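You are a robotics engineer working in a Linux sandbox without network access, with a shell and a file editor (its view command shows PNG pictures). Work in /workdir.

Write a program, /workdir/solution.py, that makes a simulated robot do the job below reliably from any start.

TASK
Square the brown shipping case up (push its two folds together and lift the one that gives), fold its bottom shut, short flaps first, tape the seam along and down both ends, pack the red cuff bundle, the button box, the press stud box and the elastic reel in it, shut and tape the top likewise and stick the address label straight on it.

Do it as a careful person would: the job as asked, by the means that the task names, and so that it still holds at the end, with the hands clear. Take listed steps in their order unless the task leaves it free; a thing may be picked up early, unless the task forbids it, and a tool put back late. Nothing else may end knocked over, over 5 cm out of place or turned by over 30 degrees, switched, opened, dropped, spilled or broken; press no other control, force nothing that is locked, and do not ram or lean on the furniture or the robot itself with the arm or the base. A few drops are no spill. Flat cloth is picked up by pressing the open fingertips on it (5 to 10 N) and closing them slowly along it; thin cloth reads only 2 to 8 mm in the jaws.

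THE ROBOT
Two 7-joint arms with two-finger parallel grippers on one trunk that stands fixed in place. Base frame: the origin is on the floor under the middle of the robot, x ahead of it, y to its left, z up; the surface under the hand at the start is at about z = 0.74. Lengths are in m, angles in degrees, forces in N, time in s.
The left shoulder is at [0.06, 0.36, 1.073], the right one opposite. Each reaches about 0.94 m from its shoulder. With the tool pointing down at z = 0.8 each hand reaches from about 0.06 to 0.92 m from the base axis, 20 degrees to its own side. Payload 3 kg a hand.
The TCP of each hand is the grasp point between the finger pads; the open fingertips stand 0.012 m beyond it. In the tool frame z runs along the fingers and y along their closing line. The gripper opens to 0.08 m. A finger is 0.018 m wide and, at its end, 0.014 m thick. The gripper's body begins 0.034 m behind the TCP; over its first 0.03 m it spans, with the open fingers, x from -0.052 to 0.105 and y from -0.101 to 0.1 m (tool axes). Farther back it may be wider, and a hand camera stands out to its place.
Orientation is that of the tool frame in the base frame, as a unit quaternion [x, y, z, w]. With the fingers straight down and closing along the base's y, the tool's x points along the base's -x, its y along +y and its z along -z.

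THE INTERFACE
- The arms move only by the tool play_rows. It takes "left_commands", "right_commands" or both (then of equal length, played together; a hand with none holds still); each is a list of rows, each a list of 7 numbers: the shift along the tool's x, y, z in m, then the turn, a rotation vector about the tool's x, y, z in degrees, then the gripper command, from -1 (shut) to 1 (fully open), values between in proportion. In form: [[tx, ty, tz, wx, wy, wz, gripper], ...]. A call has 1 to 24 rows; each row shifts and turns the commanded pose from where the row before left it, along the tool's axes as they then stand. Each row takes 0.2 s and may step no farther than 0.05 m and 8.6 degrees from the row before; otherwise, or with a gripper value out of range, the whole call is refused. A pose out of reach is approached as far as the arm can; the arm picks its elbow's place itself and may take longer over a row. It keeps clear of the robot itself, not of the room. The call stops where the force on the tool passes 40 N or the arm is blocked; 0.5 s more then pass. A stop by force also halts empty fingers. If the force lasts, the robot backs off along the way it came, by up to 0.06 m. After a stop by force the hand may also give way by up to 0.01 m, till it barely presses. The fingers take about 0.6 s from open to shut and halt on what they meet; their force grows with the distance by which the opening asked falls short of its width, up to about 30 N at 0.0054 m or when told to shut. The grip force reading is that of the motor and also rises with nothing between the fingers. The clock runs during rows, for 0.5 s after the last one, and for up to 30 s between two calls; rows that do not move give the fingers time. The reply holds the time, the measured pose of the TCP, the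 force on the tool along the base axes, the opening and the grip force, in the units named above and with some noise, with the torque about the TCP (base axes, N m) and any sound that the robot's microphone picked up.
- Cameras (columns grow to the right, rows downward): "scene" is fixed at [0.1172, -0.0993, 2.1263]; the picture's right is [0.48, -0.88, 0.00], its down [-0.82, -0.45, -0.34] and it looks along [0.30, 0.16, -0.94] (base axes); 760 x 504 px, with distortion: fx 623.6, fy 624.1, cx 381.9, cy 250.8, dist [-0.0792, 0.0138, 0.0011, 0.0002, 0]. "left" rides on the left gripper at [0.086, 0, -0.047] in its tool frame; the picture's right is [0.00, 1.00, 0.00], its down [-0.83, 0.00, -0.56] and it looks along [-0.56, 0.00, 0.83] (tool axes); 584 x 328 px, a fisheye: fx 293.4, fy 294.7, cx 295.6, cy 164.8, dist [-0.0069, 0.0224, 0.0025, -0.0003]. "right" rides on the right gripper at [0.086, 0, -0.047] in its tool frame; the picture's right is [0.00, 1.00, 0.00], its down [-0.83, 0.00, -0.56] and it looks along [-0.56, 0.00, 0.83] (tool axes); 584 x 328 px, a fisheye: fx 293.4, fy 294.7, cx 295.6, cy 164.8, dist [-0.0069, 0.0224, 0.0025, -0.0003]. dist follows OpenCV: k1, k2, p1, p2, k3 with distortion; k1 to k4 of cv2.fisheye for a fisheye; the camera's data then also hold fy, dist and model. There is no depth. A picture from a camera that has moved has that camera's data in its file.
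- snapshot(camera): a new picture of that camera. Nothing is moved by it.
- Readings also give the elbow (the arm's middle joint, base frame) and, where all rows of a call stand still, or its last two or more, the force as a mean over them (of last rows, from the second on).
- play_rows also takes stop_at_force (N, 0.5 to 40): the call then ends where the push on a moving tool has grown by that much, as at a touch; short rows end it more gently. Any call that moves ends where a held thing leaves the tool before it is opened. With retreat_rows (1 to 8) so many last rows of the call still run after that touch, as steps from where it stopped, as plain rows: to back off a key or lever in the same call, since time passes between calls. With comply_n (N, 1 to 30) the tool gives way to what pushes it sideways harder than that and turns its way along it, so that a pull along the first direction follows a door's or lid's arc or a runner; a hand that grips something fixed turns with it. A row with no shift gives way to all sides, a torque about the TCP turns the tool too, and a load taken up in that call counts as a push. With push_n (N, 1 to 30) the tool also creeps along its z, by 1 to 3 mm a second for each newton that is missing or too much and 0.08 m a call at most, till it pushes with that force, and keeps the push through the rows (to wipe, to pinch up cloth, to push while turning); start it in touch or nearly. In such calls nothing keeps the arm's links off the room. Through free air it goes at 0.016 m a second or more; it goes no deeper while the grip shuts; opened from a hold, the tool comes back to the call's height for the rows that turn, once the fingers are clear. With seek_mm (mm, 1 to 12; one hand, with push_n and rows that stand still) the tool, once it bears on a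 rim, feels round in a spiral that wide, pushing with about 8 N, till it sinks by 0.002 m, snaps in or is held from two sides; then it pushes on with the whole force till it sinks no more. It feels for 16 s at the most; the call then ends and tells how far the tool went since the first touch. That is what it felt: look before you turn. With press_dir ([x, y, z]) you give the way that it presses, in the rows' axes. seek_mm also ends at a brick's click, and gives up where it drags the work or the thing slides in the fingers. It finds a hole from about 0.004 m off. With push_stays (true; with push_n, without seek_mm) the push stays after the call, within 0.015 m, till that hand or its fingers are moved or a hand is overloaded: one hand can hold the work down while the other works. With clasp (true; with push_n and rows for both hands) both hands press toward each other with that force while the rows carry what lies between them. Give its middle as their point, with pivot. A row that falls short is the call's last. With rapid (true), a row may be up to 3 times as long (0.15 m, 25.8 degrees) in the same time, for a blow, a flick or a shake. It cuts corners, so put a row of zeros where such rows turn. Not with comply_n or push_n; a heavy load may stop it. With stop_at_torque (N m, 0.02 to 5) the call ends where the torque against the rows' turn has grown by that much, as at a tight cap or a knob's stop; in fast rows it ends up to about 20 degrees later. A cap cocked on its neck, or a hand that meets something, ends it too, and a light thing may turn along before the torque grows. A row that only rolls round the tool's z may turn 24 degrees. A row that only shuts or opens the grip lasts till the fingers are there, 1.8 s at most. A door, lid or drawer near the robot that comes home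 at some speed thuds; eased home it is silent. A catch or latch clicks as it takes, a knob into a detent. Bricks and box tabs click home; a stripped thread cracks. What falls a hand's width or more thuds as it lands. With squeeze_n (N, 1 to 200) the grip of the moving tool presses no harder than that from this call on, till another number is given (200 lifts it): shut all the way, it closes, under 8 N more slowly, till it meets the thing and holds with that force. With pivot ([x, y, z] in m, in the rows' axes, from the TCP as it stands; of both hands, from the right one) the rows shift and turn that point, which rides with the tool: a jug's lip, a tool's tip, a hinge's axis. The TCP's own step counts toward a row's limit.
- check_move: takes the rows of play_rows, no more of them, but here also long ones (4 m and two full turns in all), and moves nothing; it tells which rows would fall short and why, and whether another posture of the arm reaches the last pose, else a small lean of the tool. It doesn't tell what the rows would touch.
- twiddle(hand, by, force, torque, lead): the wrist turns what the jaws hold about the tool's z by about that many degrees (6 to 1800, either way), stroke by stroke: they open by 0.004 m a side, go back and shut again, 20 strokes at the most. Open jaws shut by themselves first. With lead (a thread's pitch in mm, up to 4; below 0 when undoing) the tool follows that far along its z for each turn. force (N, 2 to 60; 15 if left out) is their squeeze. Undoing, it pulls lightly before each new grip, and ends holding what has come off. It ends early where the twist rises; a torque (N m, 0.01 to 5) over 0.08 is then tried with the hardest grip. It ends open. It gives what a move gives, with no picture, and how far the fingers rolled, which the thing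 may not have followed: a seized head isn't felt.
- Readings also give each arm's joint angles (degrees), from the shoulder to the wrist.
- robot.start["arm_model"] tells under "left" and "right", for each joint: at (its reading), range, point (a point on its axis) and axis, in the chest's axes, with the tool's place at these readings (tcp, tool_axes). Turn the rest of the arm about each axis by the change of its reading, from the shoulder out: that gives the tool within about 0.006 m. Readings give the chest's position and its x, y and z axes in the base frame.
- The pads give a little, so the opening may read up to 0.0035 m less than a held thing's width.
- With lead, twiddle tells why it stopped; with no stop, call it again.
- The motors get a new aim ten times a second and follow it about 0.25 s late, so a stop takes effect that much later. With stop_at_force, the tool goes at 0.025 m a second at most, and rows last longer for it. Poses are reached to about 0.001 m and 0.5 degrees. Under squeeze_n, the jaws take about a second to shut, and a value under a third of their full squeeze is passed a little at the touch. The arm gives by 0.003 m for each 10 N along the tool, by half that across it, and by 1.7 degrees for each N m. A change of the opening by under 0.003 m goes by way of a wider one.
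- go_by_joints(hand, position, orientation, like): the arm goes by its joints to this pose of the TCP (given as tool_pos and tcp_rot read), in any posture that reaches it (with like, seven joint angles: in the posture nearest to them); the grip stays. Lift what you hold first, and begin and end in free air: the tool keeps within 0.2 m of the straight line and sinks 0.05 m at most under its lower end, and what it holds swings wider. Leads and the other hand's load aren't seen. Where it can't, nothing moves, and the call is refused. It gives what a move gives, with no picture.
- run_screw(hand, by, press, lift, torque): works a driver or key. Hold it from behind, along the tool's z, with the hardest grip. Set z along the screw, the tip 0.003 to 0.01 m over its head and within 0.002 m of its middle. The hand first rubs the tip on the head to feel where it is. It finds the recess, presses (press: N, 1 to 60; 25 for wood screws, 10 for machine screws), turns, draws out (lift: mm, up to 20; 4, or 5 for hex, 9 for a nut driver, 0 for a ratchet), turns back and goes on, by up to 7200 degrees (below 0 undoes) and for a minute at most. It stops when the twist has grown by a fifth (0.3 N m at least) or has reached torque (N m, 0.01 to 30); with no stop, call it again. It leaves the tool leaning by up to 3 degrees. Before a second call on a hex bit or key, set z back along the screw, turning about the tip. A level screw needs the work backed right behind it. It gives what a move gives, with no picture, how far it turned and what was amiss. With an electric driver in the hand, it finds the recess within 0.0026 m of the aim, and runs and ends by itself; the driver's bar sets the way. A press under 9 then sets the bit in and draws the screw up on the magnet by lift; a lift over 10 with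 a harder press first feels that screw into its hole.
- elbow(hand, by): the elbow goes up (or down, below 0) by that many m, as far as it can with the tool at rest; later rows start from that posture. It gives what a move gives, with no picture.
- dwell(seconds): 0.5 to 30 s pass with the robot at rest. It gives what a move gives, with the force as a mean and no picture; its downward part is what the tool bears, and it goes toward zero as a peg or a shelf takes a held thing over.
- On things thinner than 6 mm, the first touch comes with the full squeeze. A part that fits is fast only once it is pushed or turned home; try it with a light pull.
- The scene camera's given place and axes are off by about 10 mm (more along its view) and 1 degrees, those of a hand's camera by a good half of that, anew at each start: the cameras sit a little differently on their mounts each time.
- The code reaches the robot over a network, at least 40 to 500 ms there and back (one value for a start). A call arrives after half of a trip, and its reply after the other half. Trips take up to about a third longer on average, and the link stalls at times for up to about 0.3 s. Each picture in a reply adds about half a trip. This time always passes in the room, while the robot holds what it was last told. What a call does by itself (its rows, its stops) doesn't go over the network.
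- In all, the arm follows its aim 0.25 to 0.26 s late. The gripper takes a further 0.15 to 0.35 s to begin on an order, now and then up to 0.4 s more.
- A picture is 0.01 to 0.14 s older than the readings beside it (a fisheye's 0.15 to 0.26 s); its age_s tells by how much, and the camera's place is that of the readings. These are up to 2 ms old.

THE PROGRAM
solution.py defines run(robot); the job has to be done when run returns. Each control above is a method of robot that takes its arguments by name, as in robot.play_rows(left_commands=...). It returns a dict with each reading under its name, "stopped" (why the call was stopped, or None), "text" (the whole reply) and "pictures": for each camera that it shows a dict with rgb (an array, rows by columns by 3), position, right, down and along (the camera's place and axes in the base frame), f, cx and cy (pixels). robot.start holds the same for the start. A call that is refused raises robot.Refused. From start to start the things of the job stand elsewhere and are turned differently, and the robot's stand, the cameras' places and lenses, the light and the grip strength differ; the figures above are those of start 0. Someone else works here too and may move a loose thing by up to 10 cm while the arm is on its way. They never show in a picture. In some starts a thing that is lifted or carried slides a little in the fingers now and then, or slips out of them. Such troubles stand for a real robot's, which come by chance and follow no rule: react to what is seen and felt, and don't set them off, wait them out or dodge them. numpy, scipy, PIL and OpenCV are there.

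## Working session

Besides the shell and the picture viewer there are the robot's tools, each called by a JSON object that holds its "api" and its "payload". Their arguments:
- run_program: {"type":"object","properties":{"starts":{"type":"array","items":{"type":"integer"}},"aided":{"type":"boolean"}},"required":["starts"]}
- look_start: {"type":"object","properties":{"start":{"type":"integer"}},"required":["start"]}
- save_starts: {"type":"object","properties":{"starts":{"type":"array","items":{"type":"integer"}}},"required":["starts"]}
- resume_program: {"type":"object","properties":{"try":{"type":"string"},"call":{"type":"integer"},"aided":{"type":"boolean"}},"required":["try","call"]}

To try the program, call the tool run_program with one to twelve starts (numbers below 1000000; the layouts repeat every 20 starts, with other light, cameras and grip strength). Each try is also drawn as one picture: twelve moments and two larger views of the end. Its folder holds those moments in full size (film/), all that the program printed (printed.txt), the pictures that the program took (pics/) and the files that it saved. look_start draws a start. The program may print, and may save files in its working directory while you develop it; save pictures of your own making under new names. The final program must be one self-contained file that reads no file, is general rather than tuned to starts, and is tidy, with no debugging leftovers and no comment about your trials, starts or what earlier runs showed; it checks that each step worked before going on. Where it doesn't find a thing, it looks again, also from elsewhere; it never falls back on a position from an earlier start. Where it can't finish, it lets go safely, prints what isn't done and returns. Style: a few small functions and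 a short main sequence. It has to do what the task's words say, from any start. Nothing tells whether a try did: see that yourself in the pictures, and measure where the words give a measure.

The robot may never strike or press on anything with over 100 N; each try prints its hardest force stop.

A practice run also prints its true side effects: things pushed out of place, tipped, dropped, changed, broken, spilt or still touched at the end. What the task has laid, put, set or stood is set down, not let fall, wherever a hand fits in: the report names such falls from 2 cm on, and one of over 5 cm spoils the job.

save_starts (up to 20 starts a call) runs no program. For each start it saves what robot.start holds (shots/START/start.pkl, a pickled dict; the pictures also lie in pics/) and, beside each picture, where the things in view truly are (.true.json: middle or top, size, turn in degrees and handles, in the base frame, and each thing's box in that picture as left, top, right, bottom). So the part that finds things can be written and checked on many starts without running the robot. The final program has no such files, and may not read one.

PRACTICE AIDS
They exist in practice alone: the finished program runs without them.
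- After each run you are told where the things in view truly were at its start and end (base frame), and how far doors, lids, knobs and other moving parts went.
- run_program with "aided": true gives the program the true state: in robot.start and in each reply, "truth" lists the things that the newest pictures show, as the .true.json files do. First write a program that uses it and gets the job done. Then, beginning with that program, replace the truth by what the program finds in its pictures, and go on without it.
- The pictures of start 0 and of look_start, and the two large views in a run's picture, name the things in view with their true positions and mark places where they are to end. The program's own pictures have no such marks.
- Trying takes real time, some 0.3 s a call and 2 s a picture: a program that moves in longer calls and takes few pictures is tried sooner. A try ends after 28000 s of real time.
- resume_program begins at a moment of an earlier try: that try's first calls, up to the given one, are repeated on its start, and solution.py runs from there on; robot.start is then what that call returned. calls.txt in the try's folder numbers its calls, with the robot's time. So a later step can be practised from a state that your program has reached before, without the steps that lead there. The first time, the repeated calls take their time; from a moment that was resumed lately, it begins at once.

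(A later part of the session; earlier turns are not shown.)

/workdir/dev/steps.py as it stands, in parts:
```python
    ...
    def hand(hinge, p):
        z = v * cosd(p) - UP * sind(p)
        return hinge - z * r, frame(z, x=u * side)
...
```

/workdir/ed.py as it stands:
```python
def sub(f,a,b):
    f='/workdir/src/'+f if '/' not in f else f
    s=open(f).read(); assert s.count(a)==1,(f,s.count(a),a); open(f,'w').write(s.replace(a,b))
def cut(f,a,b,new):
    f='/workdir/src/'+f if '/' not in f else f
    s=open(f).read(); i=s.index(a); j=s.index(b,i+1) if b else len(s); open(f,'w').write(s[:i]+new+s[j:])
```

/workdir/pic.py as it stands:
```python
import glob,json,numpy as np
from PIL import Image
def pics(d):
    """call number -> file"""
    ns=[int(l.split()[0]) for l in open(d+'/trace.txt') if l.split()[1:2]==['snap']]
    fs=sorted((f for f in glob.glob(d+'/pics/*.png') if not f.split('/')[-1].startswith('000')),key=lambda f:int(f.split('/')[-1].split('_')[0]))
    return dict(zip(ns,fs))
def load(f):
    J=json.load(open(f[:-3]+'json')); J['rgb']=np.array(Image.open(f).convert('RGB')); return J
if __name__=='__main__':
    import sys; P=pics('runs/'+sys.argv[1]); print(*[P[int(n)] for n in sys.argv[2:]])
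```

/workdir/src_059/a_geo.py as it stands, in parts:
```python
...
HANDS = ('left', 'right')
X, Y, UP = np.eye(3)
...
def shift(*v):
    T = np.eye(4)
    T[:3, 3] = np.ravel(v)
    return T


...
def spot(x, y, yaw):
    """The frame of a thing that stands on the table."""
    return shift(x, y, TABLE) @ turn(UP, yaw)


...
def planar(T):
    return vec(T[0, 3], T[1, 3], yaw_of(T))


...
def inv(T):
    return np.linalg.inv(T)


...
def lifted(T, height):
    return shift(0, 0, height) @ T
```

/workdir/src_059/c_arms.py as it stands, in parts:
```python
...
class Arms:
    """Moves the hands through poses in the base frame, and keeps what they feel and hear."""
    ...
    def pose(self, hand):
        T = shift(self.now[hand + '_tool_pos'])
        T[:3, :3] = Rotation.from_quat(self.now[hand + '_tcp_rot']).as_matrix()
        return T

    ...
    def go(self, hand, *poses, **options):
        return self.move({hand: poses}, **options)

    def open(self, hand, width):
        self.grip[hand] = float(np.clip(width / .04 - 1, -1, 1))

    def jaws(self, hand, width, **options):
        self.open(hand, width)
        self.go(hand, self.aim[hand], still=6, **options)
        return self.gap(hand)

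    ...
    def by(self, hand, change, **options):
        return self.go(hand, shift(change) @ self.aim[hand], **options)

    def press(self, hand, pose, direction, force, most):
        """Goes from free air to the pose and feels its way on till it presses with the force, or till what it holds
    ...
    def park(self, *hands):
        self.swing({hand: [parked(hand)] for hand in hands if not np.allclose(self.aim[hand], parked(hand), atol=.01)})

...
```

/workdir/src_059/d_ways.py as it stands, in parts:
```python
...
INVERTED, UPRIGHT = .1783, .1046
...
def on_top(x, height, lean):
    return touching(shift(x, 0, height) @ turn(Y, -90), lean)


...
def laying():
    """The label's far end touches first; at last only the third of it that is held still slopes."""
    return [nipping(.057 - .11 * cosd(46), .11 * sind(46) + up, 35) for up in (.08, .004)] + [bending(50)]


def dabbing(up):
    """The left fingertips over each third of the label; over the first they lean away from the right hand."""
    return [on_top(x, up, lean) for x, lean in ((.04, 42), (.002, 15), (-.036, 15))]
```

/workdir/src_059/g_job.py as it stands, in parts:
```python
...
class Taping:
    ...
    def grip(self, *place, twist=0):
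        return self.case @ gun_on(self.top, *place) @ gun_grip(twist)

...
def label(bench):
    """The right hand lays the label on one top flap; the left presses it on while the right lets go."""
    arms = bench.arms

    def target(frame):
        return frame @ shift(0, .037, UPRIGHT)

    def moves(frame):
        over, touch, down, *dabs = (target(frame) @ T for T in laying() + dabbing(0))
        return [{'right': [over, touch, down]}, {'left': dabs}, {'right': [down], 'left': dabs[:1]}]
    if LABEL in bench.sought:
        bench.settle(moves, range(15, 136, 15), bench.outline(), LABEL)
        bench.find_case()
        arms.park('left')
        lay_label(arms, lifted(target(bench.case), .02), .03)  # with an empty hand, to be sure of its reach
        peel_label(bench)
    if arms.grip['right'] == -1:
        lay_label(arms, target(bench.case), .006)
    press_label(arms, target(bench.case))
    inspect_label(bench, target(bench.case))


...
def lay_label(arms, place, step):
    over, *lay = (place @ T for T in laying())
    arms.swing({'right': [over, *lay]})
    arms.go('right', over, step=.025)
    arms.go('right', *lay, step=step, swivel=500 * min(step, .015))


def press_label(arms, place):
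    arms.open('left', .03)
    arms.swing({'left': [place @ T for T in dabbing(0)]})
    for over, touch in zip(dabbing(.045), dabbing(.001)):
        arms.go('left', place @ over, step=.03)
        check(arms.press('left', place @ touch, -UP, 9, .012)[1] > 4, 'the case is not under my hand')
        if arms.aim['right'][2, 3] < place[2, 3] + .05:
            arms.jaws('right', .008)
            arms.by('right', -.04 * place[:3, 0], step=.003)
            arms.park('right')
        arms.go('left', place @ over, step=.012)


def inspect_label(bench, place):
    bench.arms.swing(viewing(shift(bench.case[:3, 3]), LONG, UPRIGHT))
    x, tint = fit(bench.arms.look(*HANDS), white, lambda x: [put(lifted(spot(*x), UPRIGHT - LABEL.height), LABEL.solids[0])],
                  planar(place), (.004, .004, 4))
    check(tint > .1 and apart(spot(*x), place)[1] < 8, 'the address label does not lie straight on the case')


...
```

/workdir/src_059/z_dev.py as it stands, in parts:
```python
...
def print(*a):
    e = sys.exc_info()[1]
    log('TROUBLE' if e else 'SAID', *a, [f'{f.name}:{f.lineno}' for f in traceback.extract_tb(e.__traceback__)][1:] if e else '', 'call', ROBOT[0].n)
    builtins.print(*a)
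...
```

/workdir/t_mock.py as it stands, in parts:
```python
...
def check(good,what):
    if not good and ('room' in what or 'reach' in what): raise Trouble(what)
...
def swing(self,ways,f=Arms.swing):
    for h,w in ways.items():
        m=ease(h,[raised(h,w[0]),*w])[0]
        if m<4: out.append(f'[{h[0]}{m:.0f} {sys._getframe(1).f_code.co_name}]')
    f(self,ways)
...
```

```bash
cd /workdir; cat src/f_bench.py; cat dev/x_press.py; cat mk; cat mock
```

```text
# ---------------------------------------------------------------- knowing where things are, and moving the case

def unlike(one, other):
    """How far two places of the case are apart; half a turn makes no difference."""
    return apart(one, other)[0] + .11 * abs(sind(yaw_of(one) - yaw_of(other)))


class Bench:
    """What is known of the things on the table."""

    def __init__(self, arms):
        self.arms, self.place, self.edge, self.gun_home, self.taped = arms, {}, None, None, None
        self.sought, self.packed = [FLAT, GUN, LABEL, TRAY, LEAFLET, *ITEMS], {}
        self.case, self.top, self.skew, self.flaps, self.shunned = None, INVERTED, 0, {SHORT: 0, LONG: 0}, []

    def obstacles(self, among=None, case=False):
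        solids = [put(self.place[thing], solid) for thing, solid in BULK if thing in self.place and thing in (among or self.place)]
        return [ConvexHull(solid).equations for solid in BODY + solids + (self.outline(self.case) if case else [])]

    def missing(self):
        return [thing for thing in self.sought if thing not in self.place]

    def forget(self, *things):
        self.place = {thing: frame for thing, frame in self.place.items() if thing not in things}

    def done_with(self, thing):
        self.forget(thing)
        self.sought.remove(thing)

    def look_over(self, numbers):
        views = []
        self.arms.swing({hand: [overview(hand, k) for k in numbers] for hand in HANDS})
        for k in numbers:
            self.arms.move({hand: [overview(hand, k)] for hand in HANDS})
            views += self.arms.look(*HANDS)
        return views

    def survey(self):
        """Finds all whose place is not known; looks again from other places for what is missed."""
        arms, views = self.arms, []
        for numbers in ((0, 1, 2), (3, 4, 5)):
            if not self.missing():
                return
            views += self.look_over(numbers)
            if not arms.mounts:
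                arms.tables = {hand: table_colour([v for v in views if v.hand == hand]) for hand in HANDS}
                arms.mounts = calibrate(views, arms.tables)
                views = [v.correct(arms.mounts[v.hand], arms.tables[v.hand]) for v in views]
                self.edge = front_edge(views)
            for thing in self.missing():
                self.find(views, thing)
        check(not self.missing(), 'I cannot find the ' + ', '.join(thing.name for thing in self.missing()))

    def find(self, views, thing):
        """Items are sought in the tray and on the way from there to the case, away from what looks alike."""
        def allowed(grid):
            if thing not in ITEMS:
                return grid[..., 0] > self.edge
            middles = [self.place[TRAY]] + [self.case] * (self.top == UPRIGHT)
            known, others = {**self.place, **self.packed}, {GUN: .17, LABEL: .1, **{item: .04 for item in ITEMS if thing is REEL}}
            return (np.any([near(middle, .26)(grid) for middle in middles], 0)
                    & ~np.any([near(known[other], others[other])(grid) for other in others if other in known], 0))
        hands = ['right'] if thing in (GUN, LABEL) else HANDS if thing in (FLAT, LEAFLET) else ['left']
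        if thing not in ITEMS or TRAY in self.place:
            frame = locate([v for v in views if v.hand in hands], thing, allowed)
            if frame is not None:
                self.place[thing] = frame

    def still_there(self, thing, views):
        """Things get moved; one that is no longer in its place is forgotten."""
        frame, tint = refit(views, thing, self.place[thing])
        if tint > thing.least and apart(frame, self.place[thing])[0] < .015:
            return frame
        self.forget(thing, *[TRAY, *ITEMS] * (thing is TRAY or thing in ITEMS))

    def confirm(self, thing, *hands):
        """Looks again from close by."""
        frame = self.still_there(thing, self.arms.look(*hands))
        check(frame is not None, f'the {thing.name} is not where I saw it')
        self.place[thing] = frame
        return frame

    def look_round(self):
        """Makes sure of what stands on either side of the case."""
        self.arms.swing({hand: [overview(hand, 0)] for hand in HANDS})
        for thing, view in zip((TRAY, GUN), self.arms.look(*HANDS)):
            self.still_there(thing, [view])
        self.survey()

    def outline(self, frame=np.eye(4), skew=None):
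        return case_solids(frame, self.top, skew or self.skew, self.flaps[SHORT], self.flaps[LONG])

    def find_case(self, pair=None, ways=None):
        """Brings the hands over two opposite sides of the standing case, ready for ways(frame), and measures it."""
        for higher in (0, .05, 0, .1, 0):
            before, height = self.case, self.top + higher
            over = viewing(shift(before[:3, 3]), LONG, height) if pair is None else viewing(before, pair, height)
            self.arms.swing(joined(over, ways(before)) if ways else over)
            if self.measure(self.arms.look(*HANDS)) and apart(before, self.case)[0] < .03:
                return
        raise Trouble('I cannot make out the case')

    def measure(self, views):
        """Fits the case's edges, from its last place and from where its colour is; true if the result is clear."""
        known, taped = vec(*planar(self.case), self.skew), self.flaps[LONG] == 90
        rough = fit(views, card, lambda x: self.outline(spot(*x[:3]), x[3]), known, (.01, .01, 4, 12 * (abs(self.skew - 90) > 15)), .08)[0]
        fits = [fit_edges(views, lambda x: case_solids(spot(*x[:3]), self.top, x[3], x[4:6], x[6:]),
                          vec(*start, *np.repeat([self.flaps[SHORT], self.flaps[LONG]], 2)), (.004, .004, 2, 3, *[.1 if taped else 6] * 4))
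                for start in (known, rough)]
        (other, dull), (x, sharp) = sorted(fits, key=lambda found: found[1])
        self.case, good = spot(*x[:3]), sharp > .33 and (sharp > dull + .08 or np.hypot(*(x - other)[:2]) < .012)
        if good:
            self.skew = x[3]
        if good and not taped:
            self.flaps = {SHORT: x[4:6].mean(), LONG: x[6:].mean()}
        return good

    def spot_for(self, moves, yaws, load, fetched=None):
        """The best spot for the case for moves(frame), if need be where it is now."""
        def option(frame):
            distance, angle = apart(frame, self.case)
            angle = min(angle, 180 - angle)
            if put(frame, brick((-.11, .11), (-.075, .075), (0,)))[:, 0].min() > self.edge + .005:
                effort = 4 * (distance + angle > 1e-3) + 10 * distance + angle / 45
                effort += 30 * any(unlike(frame, other) < .03 for other in self.shunned)
                return frame, effort + 250 * overhang(put(frame, load)) + 600 * hindrance(frame), moves(frame), put(frame, load)

        def overhang(points):
            """How far the upright case reaches into the room that a hand needs over the items."""
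            items = [self.place[item][:3, 3] for item in ITEMS if item in self.place and self.top == UPRIGHT]
            return max([0] + [.11 - np.hypot(*(points - middle).T[:2]).min() for middle in items])

        def hindrance(frame):
            """How far the case is in the way of the hand that fetches a thing."""
            if fetched is None:
                return 0
            return max(0, .03 - room(hull, *balls({'right': [inv(frame) @ self.place[fetched] @ T for T in ERRANDS[fetched]]})))
        self.look_round()
        hull, middle = [ConvexHull(load).equations], (self.place[TRAY][1, 3] + self.place[GUN][1, 3]) / 2
        frames = [spot(self.edge + x, middle + y, yaw) for x in np.arange(.1, .35, .04) for y in np.arange(-.18, .19, .04) for yaw in yaws]
        return best_spot(frames + [self.case, self.case @ turn(UP, 180)], option, (.04, .04, 15), self.obstacles())

    def settle(self, moves, yaws, load, fetched=None):
        """Carries the case to a spot that suits moves(frame): by a flap if they stand, else between the hands."""
        def handling(frame):
            return joined(viewing(frame, LONG, self.top), paired(frame, LONG, [clasping(self.top - .027, .03)]))
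        goal = self.spot_for(lambda frame: [*moves(frame), handling(frame)], yaws, skeleton(load), fetched)
        if unlike(goal, self.case) > 1e-4:
            (self.carry_by_flap if abs(self.flaps[LONG]) < 12 and abs(self.flaps[SHORT]) < 30 else self.carry_by_walls)(goal)
        self.case = goal

    def route(self, start, end):
        """The frames that a long side passes; the case turns on the way, or at one end if there is more room."""
        move, obstacles, load = shift(end[:3, 3] - start[:3, 3]), self.obstacles(), skeleton(self.outline(turn(UP, LONG)))
        routes = [[start] + [frame for a, b in zip(stops, stops[1:]) for frame in blend(a, b, count(a, b, .02, 5))]
                  for stops in ([start, end], [start, move @ start, end], [start, inv(move) @ end, end])]
        return max(routes, key=lambda frames: min(.012, *[room(obstacles, put(frame, load)) for frame in frames]))

    def carry_by_walls(self, goal):
        arms, height = self.arms, self.top - .027

        def ways(frame, off, up=0):
            return paired(frame, LONG, [clasping(height + up, off)])
        self.find_case(LONG, lambda frame: joined(ways(frame, 0), ways(goal, 0)))
        self.clasp(ways(self.case, .03, .09), ways(self.case, .018), ways(self.case, -.005))
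        frames = self.route(*(sides(frame, LONG)['left'] for frame in (self.case, goal)))
        arms.move({hand: [lifted(f, .005) @ turn(UP, side) @ clasping(height, -.005) for f in frames]
                   for hand, side in zip(HANDS, (0, 180))}, step=.021, swivel=5.1)
        self.case = goal
        arms.move(joined(ways(goal, -.005, -.001), ways(goal, .02)), step=.005)
        arms.move(ways(goal, .04, .15))

    def clasp(self, above, beside, pressed):
        arms = self.arms
        arms.grip = dict.fromkeys(HANDS, 1.)
        arms.move(above)
        arms.move(beside, step=.02, still=3)
        free = arms.force('left') - arms.force('right')
        arms.move(pressed, step=.005, still=3)
        squeeze = (arms.force('left') - arms.force('right') - free) @ sides(self.case, LONG)['left'][:3, 0] / 2
        check(squeeze > 4, 'the hands did not meet the case')

    def carry_by_flap(self, goal):
        def way(hand, side, camera, flip):
            grip = turn(UP, side) @ pinching(self.top, self.skew, 0) @ turn(UP, camera)
            start, end = self.case @ grip, goal @ turn(UP, flip) @ grip
            return {hand: [raised(hand, start), start, lifted(start, .008), lifted(end, .008), end]}
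        choices = [(hand, *angles) for hand in HANDS for angles in itertools.product((0, 180), repeat=3)]
        turns = [apart(self.case, goal @ turn(UP, choice[3]))[1] for choice in choices]
        choice = best([(c, a / 30, [way(*c)], NOTHING) for c, a in zip(choices, turns)], self.obstacles())[0]
        check(choice, 'I cannot reach a flap')
        hand, (_, start, *rest) = choice[0], way(*choice)[choice[0]]
        self.arms.park(*[other for other in HANDS if other != hand])
        self.pinch(hand, start, rest)
        hold = inv(start) @ self.case
        try:
            self.arms.go(hand, *rest, step=.015, swivel=4)
        finally:
            self.case = spot(*planar(self.arms.aim[hand] @ hold))
        self.unpinch(hand)

    def pinch(self, hand, pose, later):
        arms = self.arms
        arms.open(hand, .05)
        arms.swing({hand: [pose, *later]})
        arms.go(hand, lifted(pose, .06))
        arms.go(hand, pose, step=.012)
        check(.0015 < arms.jaws(hand, 0) < .008, 'the fingers missed the flap')

    def unpinch(self, hand):
        held = self.arms.gap(hand)
        self.arms.jaws(hand, .03)
        self.arms.by(hand, .08 * UP)
        check(held > .0015, 'the case slipped from the fingers')

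    def let_go(self):
        """Sets down what a hand still holds, and draws both hands back and up."""
        arms = self.arms
        for hand in HANDS:
            if arms.grip[hand] == -1 and arms.gap(hand) > .0015:
                arms.by(hand, (TABLE + .015 - arms.aim[hand][2, 3]) * UP, step=.005, stop_at_force=4)
                arms.jaws(hand, arms.gap(hand) + .015)
        low = [hand for hand in HANDS if arms.aim[hand][2, 3] < TABLE + self.top + .1]
        if low:
            with contextlib.suppress(OutOfReach):
                arms.move({hand: [arms.aim[hand] @ shift(0, 0, -.05)] for hand in low}, step=.012)
        arms.rise(*HANDS)
def run(robot):
    robot = Spy(robot, 588); ROBOT[:] = [robot]; a = Arms(robot); a.grip['right'] = -1.
    log(robot.start['text']); log(state(robot.start.get('truth')))
    for c in ('scene', 'left', 'right'): log(c, state(robot.snapshot(camera=c).get('truth')))
    a.wait(1); log(a.now['text'])
#!/usr/bin/env python3
"""./mk [final] | ./mk [last=N] [from=RUN:step] [add=file]"""
import sys,glob,pickle,base64,ast
o=dict(a.split('=',1) if '=' in a else (a,1) for a in sys.argv[1:])
s=''.join(open(f).read() for f in sorted(glob.glob('/workdir/src/*.py')) if 'final' not in o or 'z_dev' not in f)
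if 'last' in o: s+=f"LAST = {o['last']}\n"
if 'from' in o:
    r,k=o['from'].split(':'); f=open(f'/workdir/runs/{r}/states.pkl','rb')
    while True:
        S=pickle.load(f)
        if S['k']==int(k): break
    s+=f"RESUME = {base64.b64encode(pickle.dumps(S))!r}\n"; print('resume',r,'call',S['n'])
if 'peek' in o: s+=f"PEEK = {o['peek'].split(',')}\n"
if 'add' in o: s+=open(o['add']).read()
ast.parse(s); open('/workdir/solution.py','w').write(s); print(len(s.split('\n')),'lines')
#!/bin/bash
# ./mock [layout list]  (python expression)
cd /workdir; L=${1:-range(20)}
(python t_mock.py "list($L)[0::2]" > /tmp/a.txt 2>&1 &  python t_mock.py "list($L)[1::2]" > /tmp/b.txt 2>&1; wait); sort -n /tmp/a.txt /tmp/b.txt
```

```bash
cd /workdir; cat t_mock.py; ls runs | tail -30
```

```text
"""kinematic mock: checks python errors + planner on saved layouts"""
import sys,os,pickle,glob
src=''.join(open(f).read() for f in sorted(glob.glob('/workdir/src/*.py')) if 'z_dev' not in f)
exec(src); np.set_printoptions(precision=3,suppress=True,linewidth=170)
LAY=pickle.load(open('/workdir/layouts.pkl','rb')); out=[]
def log(*a): pass
WHY=2
class Fake:
    class Refused(Exception): pass
    def __init__(s):
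        s.T={h:parked(h) for h in HANDS}; s.g={h:.04 for h in HANDS}; s.t=0; s.n=0; s.start=s.rep()
    def rep(s,stopped=None):
        e=elbow_room({h:[s.T[h]] for h in HANDS})
        if e<-.03:
            f=sys._getframe(); N=[]
            while f: N.append(f.f_code.co_name); f=f.f_back
            out.append(f'ARMS{e*1000:.0f}:'+N[-2][:6])
        d=dict(text='heard: rip, snap',stopped=stopped,t=s.t); s.n+=1
        for h in HANDS: d.update({h+'_tool_pos':s.T[h][:3,3],h+'_tcp_rot':Rotation.from_matrix(s.T[h][:3,:3]).as_quat(),h+'_force':[0,0,0],h+'_finger_gap':.044 if h=='left' else .022 if STEP[0]=='tape' else .003})
        return d
    def play_rows(s,**k):
        R={h:k[h+'_commands'] for h in HANDS if h+'_commands' in k}; n=len(next(iter(R.values()))); assert n<=24
        for i in range(n):
            before=dict(s.T)
            for h in R:
                r=R[h][i]; assert np.linalg.norm(r[:3])<=.05 and np.linalg.norm(r[3:6])<=8.6,r
                s.T[h]=s.T[h]@shift(r[:3])@turn(vec(*r[3:6]),1); s.g[h]=(r[6]+1)*.02
                if not len(postures(h,s.T[h])): out.append(f'UNREACH {h} '+sys._getframe(2).f_code.co_name+sys._getframe(3).f_code.co_name)
            watch(s)
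            if apart(s.T['left'],s.T['right'])[0]<.4:
                for L,Rr in zip(*[blend(before[h],s.T[h],3) for h in HANDS]): between(s,L,Rr)
        s.t+=.2*n+.8; return s.rep()
    def dwell(s,seconds): s.t+=seconds; return s.rep()
    def go_by_joints(s,hand,position,orientation,like):
        s.T[hand]=shift(position); s.T[hand][:3,:3]=Rotation.from_quat(orientation).as_matrix(); s.t+=3; watch(s); return s.rep()
def check(good,what):
    if not good and ('room' in what or 'reach' in what): raise Trouble(what)
Arms.look=lambda s,*h:[0]*len(h)
def fit(views,tint,solids,x,steps,slack=0): return x,1
def fit_edges(views,b,x,steps): return x,1
LABEL.least=2
Bench.still_there=lambda s,t,v:s.place[t]
Bench.confirm=lambda s,t,*h:s.place.setdefault(t,None)
LASTBEST=[]
def best(o,ob,b=best):
    w,s=b(o,ob); LASTBEST[:]=[w,s,o,ob]
    if not isinstance(w,np.ndarray) and s<3: report()
    return w,s
def best_spot(*a,f=best_spot):
    try: return f(*a)
    finally: report()
def report():
    w,s,o,ob=LASTBEST
    out.append((f'({w[0,3]:.2f},{w[1,3]:.2f},{yaw_of(w):.0f})' if isinstance(w,np.ndarray) else str(w))+f'{s:.0f}')
    if s<WHY and w is not None:
        _,cost,moves,load=next(x for x in o if x[0] is w)
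        names=['body']*3+[t.name[-4:] for t,_ in BULK if t in BENCH.place]
        if len(names)!=len(ob): names=['?']*len(ob)
        T=[(600*room([p],load),'load/'+n) for p,n in zip(ob,names)]+[(600*room([p],*balls(m)),f'h{i}/'+n) for p,n in zip(ob,names) for i,m in enumerate(moves)]
        T+=[(600*elbow_room(m),f'elbow{i}') for i,m in enumerate(moves)]+[(ease(h,[raised(h,y[0]),*y])[0],f'ease{i}{h[0]}') for i,m in enumerate(moves) for h,y in m.items()]
        out.append('<'+' '.join(f'{n}:{v:.0f}' for v,n in sorted(T)[:3] if v<8)+'>')
def swing(self,ways,f=Arms.swing):
    for h,w in ways.items():
        m=ease(h,[raised(h,w[0]),*w])[0]
        if m<4: out.append(f'[{h[0]}{m:.0f} {sys._getframe(1).f_code.co_name}]')
    f(self,ways)
Arms.swing=swing
NEAR={}
def watch(s):
    step=STEP[0]; held={'tape':('right',[GUN]),'pack':('left',[TRAY,*ITEMS]),'label':('right',[LABEL])}.get(step,('',[]))
    for h in HANDS:
        c,r=balls({h:[s.T[h]]})
        for n,p in OBS:
            if h==held[0] and n in held[1]: continue
            key=(h[0],getattr(n,'name',n)[-4:]); d=room([p],c,r)
            if n=='table' : d=room([p],c[2:],r[2:])
            if d<NEAR.get(key,(.004,))[0]:
                f=sys._getframe(); N=[]
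                while f: N.append(f'{f.f_code.co_name[:7]}:{f.f_lineno}') if f.f_code.co_name not in ('watch','play_rows','move','go','by','go_by_joints') else 0; f=f.f_back
                NEAR[key]=(d,N[0])
STEP=[0]
def between(s,L,R):
    C=[]
    for h,T in zip(HANDS,(L,R)):
        B=HAND_BALLS.copy(); B[:2,1]=(-s.g[h]-.007,s.g[h]+.007); B[:2,3]=.013; C.append((put(T,B[:,:3]),B[:,3]))
    d=(np.linalg.norm(C[0][0][:,None]-C[1][0][None],axis=2)-C[0][1][:,None]-C[1][1][None]).min()
    if d<.02:
        f=sys._getframe(); N=[]
        while f: N.append(f'{f.f_code.co_name[:9]}:{f.f_lineno}') if f.f_code.co_name not in ('between','play_rows','move','go','by','work','roll','jaws','press') else 0; f=f.f_back
        key=('HANDS',N[0])
        if d<NEAR.get(key,(9,))[0]: NEAR[key]=(d,'')
def dense(solids): return np.vstack([*solids, edge_points(solids)[0].reshape(-1,3)])
def case_near(tag,pts,lim=.025):
    for n,p in OBS:
        if n=='table': continue
        d=room([p],pts)
        if d<lim: out.append(f"CASE {tag} {getattr(n,'name',n)[-4:]} {d*1000:.0f}")
def rolling_spy(bench,f=square_case):
    sq=bench.case@inv(sheared(np.eye(4),bench.skew)); sk=bench.skew; start=lying(FLAT0[0],sk)
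    P=[]
    for share,fr in zip(np.linspace(0,1,19),[start,*blend(start,bench.case,18)]):
        S=dense(case_solids(fr,INVERTED,sk,0,0)); P.append(S+(0,0,(share>0)*(TABLE+.016-S[:,2].min())))
    case_near('roll',np.vstack(P),.014)
    case_near('sweep',np.vstack([dense(case_solids(sheared(sq,a),INVERTED,a,0,0)) for a in range(int(sk),137,4)]))
    f(bench)
STEPS[1]=(STEPS[1][0],rolling_spy); rolling_spy.__name__='square'
FLAT0=[0]
def stand_case(bench,f=stand_case):
    FLAT0[0]=bench.place[FLAT]; bench.skew=17; f(bench)
def wrap(name):
    f=getattr(Bench,name)
    def g(self,goal):
        hand_from=self.case; go=Arms.go; ends=[]
        if name=='carry_by_walls': F=[fr@turn(UP,90) for fr in self.route(*(sides(fr,LONG)['left'] for fr in (self.case,goal)))]; f(self,goal)
        else: a=self.case; f(self,goal); F=blend(a,self.case,16)
        case_near(name[-4:],np.vstack([dense(self.outline(lifted(fr,.005))) for fr in F]),.01)
    setattr(Bench,name,g)
wrap('carry_by_walls'); wrap('carry_by_flap')
def errand(tag,bench,poses):
    c,r=balls({'h':[T for a,b in zip(poses,poses[1:]) for T in blend(a,b,4)]})
    d=room([ConvexHull(s).equations for s in bench.outline(bench.case)],c,r)
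    if d<.02: out.append(f'ERRAND {tag} {d*1000:.0f}')
def take_gun(bench,later,f=take_gun):
    errand('gun',bench,[lifted(gun_handle(bench),.2),gun_handle(bench)]); f(bench,later)
def peel_label(bench,f=peel_label):
    errand('label',bench,[bench.place[LABEL]@T for T in peeling()]); f(bench)
def pick(bench,item,f=pick):
    T=f(bench,item); errand(item.name[-4:],bench,[lifted(T,.2),T]); return T
for k in eval(sys.argv[1]):
    F,e=LAY[k]; r=Fake(); BENCH=b=Bench(Arms(r)); b.edge=e; b.place={t:F[t.name] for t in b.sought}; out.clear()
    OBS=[(t,ConvexHull(put(b.place[t],s)).equations) for t,s in BULK]+[('body',ConvexHull(s).equations) for s in BODY]+[('table',ConvexHull(brick((e,1.2),(-.7,.7),(0,TABLE))).equations)]
    for i,(name,step,*a) in enumerate(STEPS):
        n=len(out); STEP[0]=step.__name__; NEAR.clear()
        try: step(b,*a)
        except Exception as ex: import traceback; out.append(f'CRASH {ex!r} {traceback.extract_tb(ex.__traceback__)[1:][-2:]}'); break
        if step is pack: out[n:]=[o for o in out[n:] if o[0] in '[UE']; OBS=[o for o in OBS if o[0] is not a[0]]
        out+=[f'NEAR {h} {t} {d*1000:.0f} {w}' for (h,t),(d,w) in NEAR.items()]
        if len(out)>n: out.insert(n,'| '+step.__name__[:4])
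    print(k,*out,f't {r.t:.0f} calls {r.n}',flush=True)
058_start5
058_start7
058_start8
059_start160
059_start161
059_start162
059_start163
059_start164
059_start165
059_start166
059_start167
059_start168
059_start169
059_start170
059_start171
060_start172
060_start173
060_start174
060_start175
060_start176
060_start177
060_start178
060_start179
060_start184
060_start185
060_start187
060_start190
061_start173
062_start173
063_start173
```

```bash
cd /workdir; python - <<'EOF'
from ed import *
sub('d_ways.py', '''def dabbing(up):
    """The left fingertips over each third of the label; over the first they lean away from the right hand."""
    return [on_top(x, up, lean) for x, lean in ((.04, 42), (.002, 15), (-.036, 15))]''',
'''def pinning():
    """The left hand's way onto the label's far end: in from the side, and leaning away from the right hand."""
    return [shift(0, aside, 0) @ on_top(.04, up, 42) for aside, up in ((.16, .045), (0, .045), (0, .001))]


def dabbing(up):
    """The left fingertips over each third of the label."""
    return [on_top(x, up, 15) for x in (.04, .002, -.036)]''')
sub('g_job.py', '''        over, touch, down, *dabs = (target(frame) @ T for T in laying() + dabbing(0))
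        return [{'right': [over, touch, down]}, {'left': dabs}, {'right': [down], 'left': dabs[:1]}]''',
'''        lay, pin, dabs = ([target(frame) @ T for T in way] for way in (laying(), pinning(), dabbing(0)))
        return [{'right': lay}, {'left': dabs}, {'right': lay[-1:] * len(pin), 'left': pin}]''')
sub('g_job.py', '''        lay_label(arms, target(bench.case), .006)
''', '''        lay_label(arms, target(bench.case), .006)
        leave_label(arms, target(bench.case))
''')
cut('g_job.py', 'def press_label(arms, place):', 'def inspect_label(', '''def dab(arms, pose):
    check(arms.press('left', pose, -UP, 9, .012)[1] > 4, 'the case is not under my hand')


def leave_label(arms, place):
    """The right hand slides off the label even if the left fails to pin it, or it would drag the case away."""
    aside, over, touch = (place @ T for T in pinning())
    arms.open('left', .03)
    try:
        arms.swing({'left': [aside, over, touch]})
        arms.go('left', aside, over, step=.03)
        dab(arms, touch)
    finally:
        arms.jaws('right', .008)
        arms.by('right', -.04 * place[:3, 0], step=.003)
    arms.park('right')
    arms.go('left', over, step=.012)


def press_label(arms, place):
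    arms.swing({'left': [place @ T for T in dabbing(0)]})
    for over, touch in zip(dabbing(.045), dabbing(.001)):
        arms.go('left', place @ over, step=.03)
        dab(arms, place @ touch)
        arms.go('left', place @ over, step=.012)


''')
EOF
cat ed.py; diff -r src_059 src; time ./mock > /tmp/mock_new.txt; cat /tmp/mock_new.txt
```

```text
def sub(f,a,b):
    f='/workdir/src/'+f if '/' not in f else f
    s=open(f).read(); assert s.count(a)==1,(f,s.count(a),a); open(f,'w').write(s.replace(a,b))
def cut(f,a,b,new):
    f='/workdir/src/'+f if '/' not in f else f
    s=open(f).read(); i=s.index(a); j=s.index(b,i+1) if b else len(s); open(f,'w').write(s[:i]+new+s[j:])
diff -r src_059/d_ways.py src/d_ways.py
250a251,255
> def pinning():
>     """The left hand's way onto the label's far end: in from the side, and leaning away from the right hand."""
>     return [shift(0, aside, 0) @ on_top(.04, up, 42) for aside, up in ((.16, .045), (0, .045), (0, .001))]
> 
> 
252,253c257,258
<     """The left fingertips over each third of the label; over the first they lean away from the right hand."""
<     return [on_top(x, up, lean) for x, lean in ((.04, 42), (.002, 15), (-.036, 15))]
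---
>     """The left fingertips over each third of the label."""
>     return [on_top(x, up, 15) for x in (.04, .002, -.036)]
diff -r src_059/g_job.py src/g_job.py
525,526c525,526
<         over, touch, down, *dabs = (target(frame) @ T for T in laying() + dabbing(0))
<         return [{'right': [over, touch, down]}, {'left': dabs}, {'right': [down], 'left': dabs[:1]}]
---
>         lay, pin, dabs = ([target(frame) @ T for T in way] for way in (laying(), pinning(), dabbing(0)))
>         return [{'right': lay}, {'left': dabs}, {'right': lay[-1:] * len(pin), 'left': pin}]
534a535
>         leave_label(arms, target(bench.case))
563c564,570
< def press_label(arms, place):
---
> def dab(arms, pose):
>     check(arms.press('left', pose, -UP, 9, .012)[1] > 4, 'the case is not under my hand')
> 
> 
> def leave_label(arms, place):
>     """The right hand slides off the label even if the left fails to pin it, or it would drag the case away."""
>     aside, over, touch = (place @ T for T in pinning())
564a572,583
>     try:
>         arms.swing({'left': [aside, over, touch]})
>         arms.go('left', aside, over, step=.03)
>         dab(arms, touch)
>     finally:
>         arms.jaws('right', .008)
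>         arms.by('right', -.04 * place[:3, 0], step=.003)
>     arms.park('right')
>     arms.go('left', over, step=.012)
> 
> 
> def press_label(arms, place):
568,572c587
<         check(arms.press('left', place @ touch, -UP, 9, .012)[1] > 4, 'the case is not under my hand')
<         if arms.aim['right'][2, 3] < place[2, 3] + .05:
<             arms.jaws('right', .008)
<             arms.by('right', -.04 * place[:3, 0], step=.003)
<             arms.park('right')
---
>         dab(arms, place @ touch)
0 | rais (0.47,-0.01,-86)9 (0.47,-0.01,-86)16 (0.55,-0.03,-105)13 (0.55,-0.03,-105)16 | fold (0.59,0.00,60)11 | tape (0.61,0.06,-180)8 | turn (0.55,-0.08,0)10 | open (0.55,-0.04,-30)8 | tape (0.61,0.06,-180)10 | labe (0.59,0.08,15)11 t 1175 calls 459
1 | rais (0.49,-0.02,-90)9 (0.49,-0.02,-90)16 (0.59,-0.06,-105)13 (0.59,-0.06,-105)16 | fold (0.56,-0.00,60)11 | tape (0.62,0.06,-180)7 | turn (0.52,-0.08,15)10 | open (0.55,-0.08,56)5 | tape (0.62,0.06,-180)9 | labe (0.60,0.04,15)11 t 1178 calls 459
2 | rais (0.43,0.09,-90)7 (0.43,0.09,-90)16 (0.55,0.13,-105)9 (0.55,0.04,-105)11 | fold (0.59,0.00,60)11 | tape (0.61,0.06,-180)8 | turn (0.55,0.00,-15)11 | open (0.50,0.04,26)5 | tape (0.61,0.04,-180)9 | labe (0.55,0.00,15)11 t 1179 calls 459
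3 | rais (0.51,-0.03,-90)8 (0.51,-0.03,-90)16 (0.63,-0.05,-90)14 (0.63,-0.05,-90)16 | fold (0.60,-0.04,-45)11 | tape (0.62,0.04,-180)7 | turn (0.56,0.00,15)11 | open (0.52,-0.04,-15)10 | tape (0.60,0.04,-180)8 | labe (0.60,0.04,15)12 t 1177 calls 459
4 | rais (0.56,-0.03,-106)10 (0.54,-0.03,-105)10 (0.55,-0.10,-105)6 | fold (0.59,-0.06,-45)10 | tape (0.64,-0.06,165)1 <ease0r:6 h0/body:6 h1/body:6> NEAR r body -1 roll:1561 | turn (0.55,-0.10,-30)10 | open (0.52,-0.06,-15)6 | tape (0.63,-0.00,173)8 | labe (0.55,-0.06,15)10 t 1161 calls 453
5 | rais (0.44,-0.06,-94)-2 <h0/ gun:5 h0/ gun:6> (0.44,-0.06,-94)3 (0.54,-0.04,-90)6 (0.58,-0.09,-90)3 | squa CASE sweep tray 19 | fold (0.51,-0.06,-15)10 | tape (0.59,-0.02,169)-23 <load/flet:0 ease0r:1 h0/body:1> CASE alls flet -5 [r1 take_gun] NEAR r body -6 roll:1561 | turn (0.55,-0.06,-15)11 CASE alls flet -5 | open (0.52,-0.12,60)-0 <ease2r:6 elbow1:7> | tape (0.59,-0.07,-165)-15 <h0/ gun:2 h1/ gun:2 ease0r:3> CASE alls flet 8 [r2 take_gun] NEAR r body -2 roll:1561 | labe (0.55,-0.06,15)12 CASE alls flet 8 t 1177 calls 460
6 | rais (0.44,0.08,-90)9 (0.44,0.08,-90)16 (0.54,0.04,-90)14 (0.54,0.04,-90)16 | fold (0.55,-0.01,60)11 | tape (0.61,0.07,-180)8 | turn (0.63,0.07,-15)11 | open (0.55,0.03,-60)8 | tape (0.61,0.05,-180)10 | labe (0.59,0.07,15)11 t 1177 calls 459
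7 | rais (0.50,-0.23,-105)6 (0.50,-0.23,-105)16 (0.62,-0.18,-105)4 (0.63,-0.23,-105)5 | squa CASE roll abel 9 CASE roll flet 11 CASE sweep tray 23 | fold (0.60,-0.17,-30)10 | tape (0.67,-0.17,173)-23 <load/flet:0 ease0r:1 ease1r:2> CASE alls abel 10 CASE alls flet -5 [r1 take_gun] NEAR r body -5 roll:1561 | turn (0.56,-0.29,-15)10 CASE alls abel -1 CASE alls flet -5 | open (0.52,-0.22,-34)2 <h2/abel:7 ease0r:8 h3/abel:8> | tape (0.66,-0.20,176)-18 <load/flet:2 h0/body:2 h1/body:2> CASE alls abel -1 CASE alls flet 2 [r3 take_gun] NEAR r body -4 roll:1561 | labe (0.54,-0.15,15)9 CASE alls abel 3 CASE alls flet 2 t 1184 calls 459
8 | rais (0.54,0.14,-64)9 (0.54,0.14,-64)16 (0.54,0.14,-64)16 (0.53,0.07,-90)11 | fold (0.57,-0.01,-60)10 | tape (0.61,0.07,-180)8 | turn (0.61,0.07,15)12 | open (0.57,0.07,30)11 | tape (0.61,0.07,-180)11 | labe (0.61,0.07,15)12 t 1169 calls 459
9 | rais (0.59,0.19,-105)9 (0.59,0.19,-105)16 (0.59,0.17,-105)14 (0.51,0.10,-105)11 | fold (0.59,0.06,45)10 | tape (0.61,0.08,-180)10 | turn (0.59,0.10,-15)11 | open (0.51,0.06,22)8 | tape (0.63,0.06,-180)7 | labe (0.59,0.06,15)11 t 1171 calls 459
10 | rais (0.41,-0.03,-67)10 (0.41,-0.03,-67)16 (0.54,-0.04,-113)9 (0.58,-0.05,-105)8 | fold (0.54,-0.09,-30)7 | tape (0.59,0.04,176)-7 <load/flet:4 load/tray:5 h0/body:7> CASE alls tray 9 CASE alls flet 10 NEAR r body 4 roll:1561 | turn (0.54,-0.05,-15)11 CASE alls tray 9 CASE alls flet 10 | open (0.49,-0.07,-26)3 | tape (0.59,0.04,173)-0 <load/tray:6 load/flet:7 h0/body:7> CASE alls tray 8 NEAR r body 4 roll:1561 | labe (0.54,-0.01,15)11 CASE alls tray 8 t 1182 calls 461
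11 | rais (0.54,-0.08,-111)6 (0.54,-0.08,-111)12 (0.62,-0.08,-105)14 (0.63,-0.08,-105)12 | fold (0.59,-0.12,-45)10 | tape (0.65,-0.06,165)2 | turn (0.65,-0.06,-15)16 | open (0.51,-0.08,-15)8 | tape (0.63,-0.04,165)7 | labe (0.55,-0.04,15)11 t 1158 calls 451
12 | rais (0.52,0.09,-75)7 (0.52,0.09,-75)16 (0.52,0.09,-75)16 (0.52,0.06,-90)11 | fold (0.56,0.06,30)10 | tape (0.60,0.06,-180)8 | turn (0.60,0.06,0)16 | open (0.60,0.10,45)11 | tape (0.60,0.10,-180)11 | labe (0.60,0.10,15)12 t 1154 calls 450
13 | rais (0.57,-0.02,-105)1 <> (0.57,-0.02,-105)10 (0.57,-0.04,-105)14 (0.61,-0.06,-105)12 | fold (0.61,-0.02,45)11 | tape (0.61,0.06,-180)7 | turn (0.61,-0.10,-15)8 | open (0.61,-0.06,-45)7 | tape (0.69,-0.02,165)8 | labe (0.61,0.02,15)10 t 1179 calls 460
14 | rais (0.48,0.10,-57)6 (0.48,0.10,-57)13 (0.50,0.08,-75)14 (0.51,0.05,-90)11 | fold (0.59,0.01,60)10 | tape (0.61,0.07,-180)8 | turn (0.63,0.09,-15)11 | open (0.55,0.05,-60)7 | tape (0.63,0.05,-180)10 | labe (0.63,0.09,15)11 t 1173 calls 459
15 | rais (0.52,0.04,-101)16 (0.54,0.04,-101)14 (0.54,0.04,-101)16 | fold (0.56,0.06,30)11 | tape (0.60,0.06,-180)8 | turn (0.60,0.06,0)15 | open (0.52,0.06,15)11 | tape (0.60,0.06,-180)9 | labe (0.60,0.06,15)12 t 1139 calls 443
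16 | rais (0.52,0.17,-93)9 (0.54,0.11,-93)14 (0.52,0.09,-90)12 | fold (0.56,0.01,-60)10 | tape (0.60,0.09,-180)8 | turn (0.56,0.05,0)11 | open (0.56,0.05,45)8 | tape (0.60,0.05,-180)9 | labe (0.56,0.05,15)11 t 1159 calls 452
17 | rais (0.39,0.06,-88)-0 <h0/ gun:6 h0/tray:7> (0.39,0.06,-88)6 (0.51,0.06,-88)7 (0.56,-0.00,-90)5 NEAR l tray 1 work:1256 | squa CASE roll abel 14 CASE sweep tray 22 CASE sweep abel 24 | fold (0.50,-0.06,-15)9 | tape (0.58,0.08,-172)2 | turn (0.54,0.06,-15)11 | open (0.54,-0.01,56)3 | tape (0.58,0.08,-172)2 | labe (0.54,0.10,15)7 t 1179 calls 460
18 | rais (0.51,-0.11,-90)9 (0.51,-0.11,-90)16 (0.59,-0.11,-105)7 (0.60,-0.16,-105)6 | fold (0.60,-0.12,-45)10 | tape (0.68,-0.06,165)5 | turn (0.60,-0.24,-15)10 | open (0.52,-0.10,-15)4 | pack ERRAND  box 9 | tape (0.68,-0.08,176)7 | labe (0.56,-0.08,15)10 t 1179 calls 459
19 | rais (0.66,-0.02,-90)10 (0.66,-0.02,-90)16 (0.66,-0.02,-90)16 (0.62,-0.02,-90)12 | fold (0.62,-0.02,45)11 | tape (0.62,0.06,-180)8 | turn (0.62,0.02,30)11 | open (0.62,-0.02,45)11 | tape (0.62,0.06,-180)10 | labe (0.62,0.06,15)12 t 1172 calls 459
real	4m52.048s
user	9m16.651s
sys	0m0.612s
```

```bash
cd /workdir
cat > dev/x_press.py <<'EOF'
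def run(robot):
    a = Arms(robot); a.grip['right'] = -1.
    place = lifted(spot(*planar(a.pose('right') @ inv(laying()[-1]))), UPRIGHT)
    print(robot.start['text']); print(planar(place))
    leave_label(a, place)
    print('left it')
    press_label(a, place)
    a.park(*HANDS)
    print('pressed')
EOF
./mk final add=dev/x_press.py; sed -n 580,592p runs/060_start173/calls.txt | cut -c1-200
```

```text
1838 lines
580 1348.6 s play_rows
581 1349.8 s play_rows
582 1350.0 s snapshot
583 1351.9 s play_rows
584 1356.0 s go_by_joints
585 1357.8 s play_rows
586 1363.4 s play_rows
587 1367.2 s go_by_joints
588 1369.4 s play_rows
589 1371.2 s play_rows
590 1372.9 s play_rows
591 1375.5 s go_by_joints
592 1378.0 s go_by_joints
```

{"api": "resume_program", "payload": {"try": "060_start173", "call": 586}}

```text
start 173: the program ran to its end; ended at 1436 s after 34 calls; force stops 0; side effects: none; picture: runs/064_start173/film.png
truly, at the start (base frame, m): brown shipping case middle [0.603, -0.003, 0.742], turned -72.0 degrees; red cuff bundle middle [0.703, 0.307, 0.762], turned -95.0 degrees; brown shipping case inside top [0.56, -0.017, 0.818], turned -72.0 degrees; button box middle [0.576, 0.323, 0.762], turned -11.0 degrees; press stud box middle [0.565, 0.238, 0.764], turned -3.0 degrees; elastic reel middle [0.699, 0.22, 0.766], turned -97.0 degrees; address label middle [0.916, -0.2, 0.815], turned -56.0 degrees; brown shipping case back wall middle [0.648, -0.146, 0.751], turned to 178.0 degrees (shut 90.0, open 0.0); brown shipping case back bottom flap middle [0.564, -0.173, 0.751], turned to 0.0 degrees (shut 90.0, open 0.0); brown shipping case front bottom flap middle [0.518, -0.03, 0.742], turned to 0.0 degrees (shut 90.0, open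 0.0); brown shipping case back top flap middle [0.733, -0.119, 0.751], turned to 0.0 degrees (shut 90.0, open 0.0); brown shipping case left wall middle [0.592, 0.03, 0.748], turned to 2.0 degrees (shut 90.0, open 0.0); brown shipping case left bottom flap middle [0.511, 0.004, 0.748], turned to 0.0 degrees (shut 90.0, open 0.0); brown shipping case front top flap middle [0.688, 0.024, 0.742], turned to 0.0 degrees (shut 90.0, open 0.0); grey trims tray middle [0.64, 0.272, 0.748], turned -97.0 degrees; brown shipping case left top flap middle [0.673, 0.056, 0.748], turned to 0.0 degrees (shut 90.0, open 0.0)
truly, at the end (base frame, m): brown shipping case middle [0.595, 0.095, 0.792], turned 15.0 degrees; address label middle [0.611, 0.058, 0.845], turned -75.0 degrees
truly, parts that move: brown shipping case back wall turns from 90 (shut) to 0 (open) degrees: 178 at the start, 90.1 to 178 on the way, 90.1 at the end; brown shipping case back bottom flap turns from 90 (shut) to 0 (open) degrees: 0 at the start, 0 to 0 on the way, 0 at the end; brown shipping case front bottom flap turns from 90 (shut) to 0 (open) degrees: 0 at the start, 0 to 0 on the way, 0 at the end; brown shipping case back top flap turns from 90 (shut) to 0 (open) degrees: 0 at the start, 0 to 90 on the way, 89.8 at the end; brown shipping case left wall turns from 90 (shut) to 0 (open) degrees: 2 at the start, 2 to 89.9 on the way, 89.9 at the end; brown shipping case left bottom flap turns from 90 (shut) to 0 (open) degrees: 0 at the start, 0 to 0 on the way, 0 at the end; brown shipping case front top flap turns from 90 (shut) to 0 (open) degrees: 0 at the start, 0 to 90.2 on the way, 90.2 at the end; brown shipping case left top flap turns from 90 (shut) to 0 (open) degrees: 0 at the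 start, 0 to 89.9 on the way, 89.9 at the end
t: 1363.4
left_tool_pos: [0.4502, 0.5198, 1.1405]
left_tcp_rot: [0.0, 1.0, -0.001, -0.001]
left_force: [-0.5, 0.0, 0.0]
left_ft_torque: [-0.01, 0.02, -0.01]
left_finger_gap: 0.08
left_grip_force: 0.1
left_joint angles: [-17.5, -24.5, -4.2, 133.4, -1.8, 71.2, -20.7]
left_elbow: [0.0043, 0.3507, 1.397]
right_tool_pos: [0.568, 0.0457, 0.874]
right_tcp_rot: [0.745, -0.57, 0.211, -0.276]
right_force: [-0.5, -0.4, 7.8]
right_ft_torque: [0.05, -0.18, -0.12]
right_finger_gap: 0.0003
right_grip_force: 28.9
right_joint angles: [65.2, 33.5, -34.0, 113.7, -89.7, -0.9, 26.8]
right_elbow: [0.1988, -0.1699, 1.3]
right joints allow a turn about the tool's z of: [240.0, -230.0]
chest position: [-0.0001, -0.0001, 1.0731]
chest axes: [[1.0, 0.0, 0.0002], [0.0, 1.0, 0.0001], [-0.0002, -0.0001, 1.0]]
[ 0.60771084  0.05647055 15.16588637]
left it
pressed
```

```bash
cd /workdir; ./mk final; cp solution.py final_065.py; rm -rf src_065; cp -r src src_065; python -c "import ast;ast.parse(open('solution.py').read())"; grep -n "truth\|open(\|pickle" solution.py | grep -v "arms.open\|self.open\|def open" ; cat t_walls.py | head -40
```

```text
1829 lines
"""python t_walls.py RUN -> /tmp/w.png: per try, both end walls before packing (bottom tape), and at the end (top tape, label)."""
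import sys,glob,json
src=''.join(open(f).read() for f in sorted(glob.glob('/workdir/src/*.py')) if 'z_dev' not in f); exec(src)
from PIL import Image,ImageDraw
import pic
rows=[]
for d in sorted(glob.glob(f'runs/{sys.argv[1]}_start*')):
    if len(sys.argv)>2 and d[-3:] not in sys.argv[2:]: continue
    fs=sorted((f for f in glob.glob(d+'/pics/*.png') if 'scene' not in f and '/000_' not in f),key=lambda f:int(f.split('/')[-1].split('_')[0]))
    def tool(f):
        J=json.load(open(f[:-3]+'json')); T=np.eye(4); T[:3]=np.c_[J['right'],J['down'],J['along'],J['position']]; return T@inv(CAMERA)
    T=[tool(f) for f in fs]; num=[int(f.split('/')[-1].split('_')[0]) for f in fs]
    pairs=[k for k in range(len(fs)-1) if 'left' in fs[k] and 'right' in fs[k+1] and num[k+1]<=num[k]+2]
    over=[k for k in pairs if abs(T[k][2,2]+cosd(10))<.006 and T[k][2,3]>1.09]
    first=next((k for k in range(len(fs)) if 'left' in fs[k] and k not in pairs and T[k][2,3]<.9),len(fs))
    chosen=[[k for k in over if k<first][-2],over[-1]]; tiles=[]
    for n,k in enumerate(chosen):
        for j in (0,1):
            v=View(pic.load(fs[k+j]),'left',.05); a=T[k+j][:3,0]*(1,1,0); a/=np.linalg.norm(a)
            mid=(T[k][:3,3]+T[k+1][:3,3])/2; F=spot(*mid[:2],np.degrees(np.arctan2(a[1],a[0])))
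            if n==0: z,y=np.mgrid[.125:-.02:-.001,-.075:.075:.001]; P=np.dstack([z*0+.1135,y,z])
            else:
                z,y=np.mgrid[-.2:.19:.0027,-.11:.11:.00147]; P=np.dstack([.1135+np.minimum(z,0),y,UPRIGHT-np.maximum(z,0)])
            t=v.sample(v.rgb,put(F,P)); t=np.uint8(np.clip(t*(140/np.median(t[...,0])),0,255))
            im=Image.fromarray(t).resize((150,145)); ImageDraw.Draw(im).text((0,0),f"{d[-3:]} {'bottom' if n==0 else 'end'}"); tiles.append(np.array(im))
    rows.append(np.hstack(tiles))
while len(rows)%2: rows.append(rows[0]*0)
Image.fromarray(np.vstack([np.hstack(rows[i:i+2]) for i in range(0,len(rows),2)])).save('/tmp/w.png')
```

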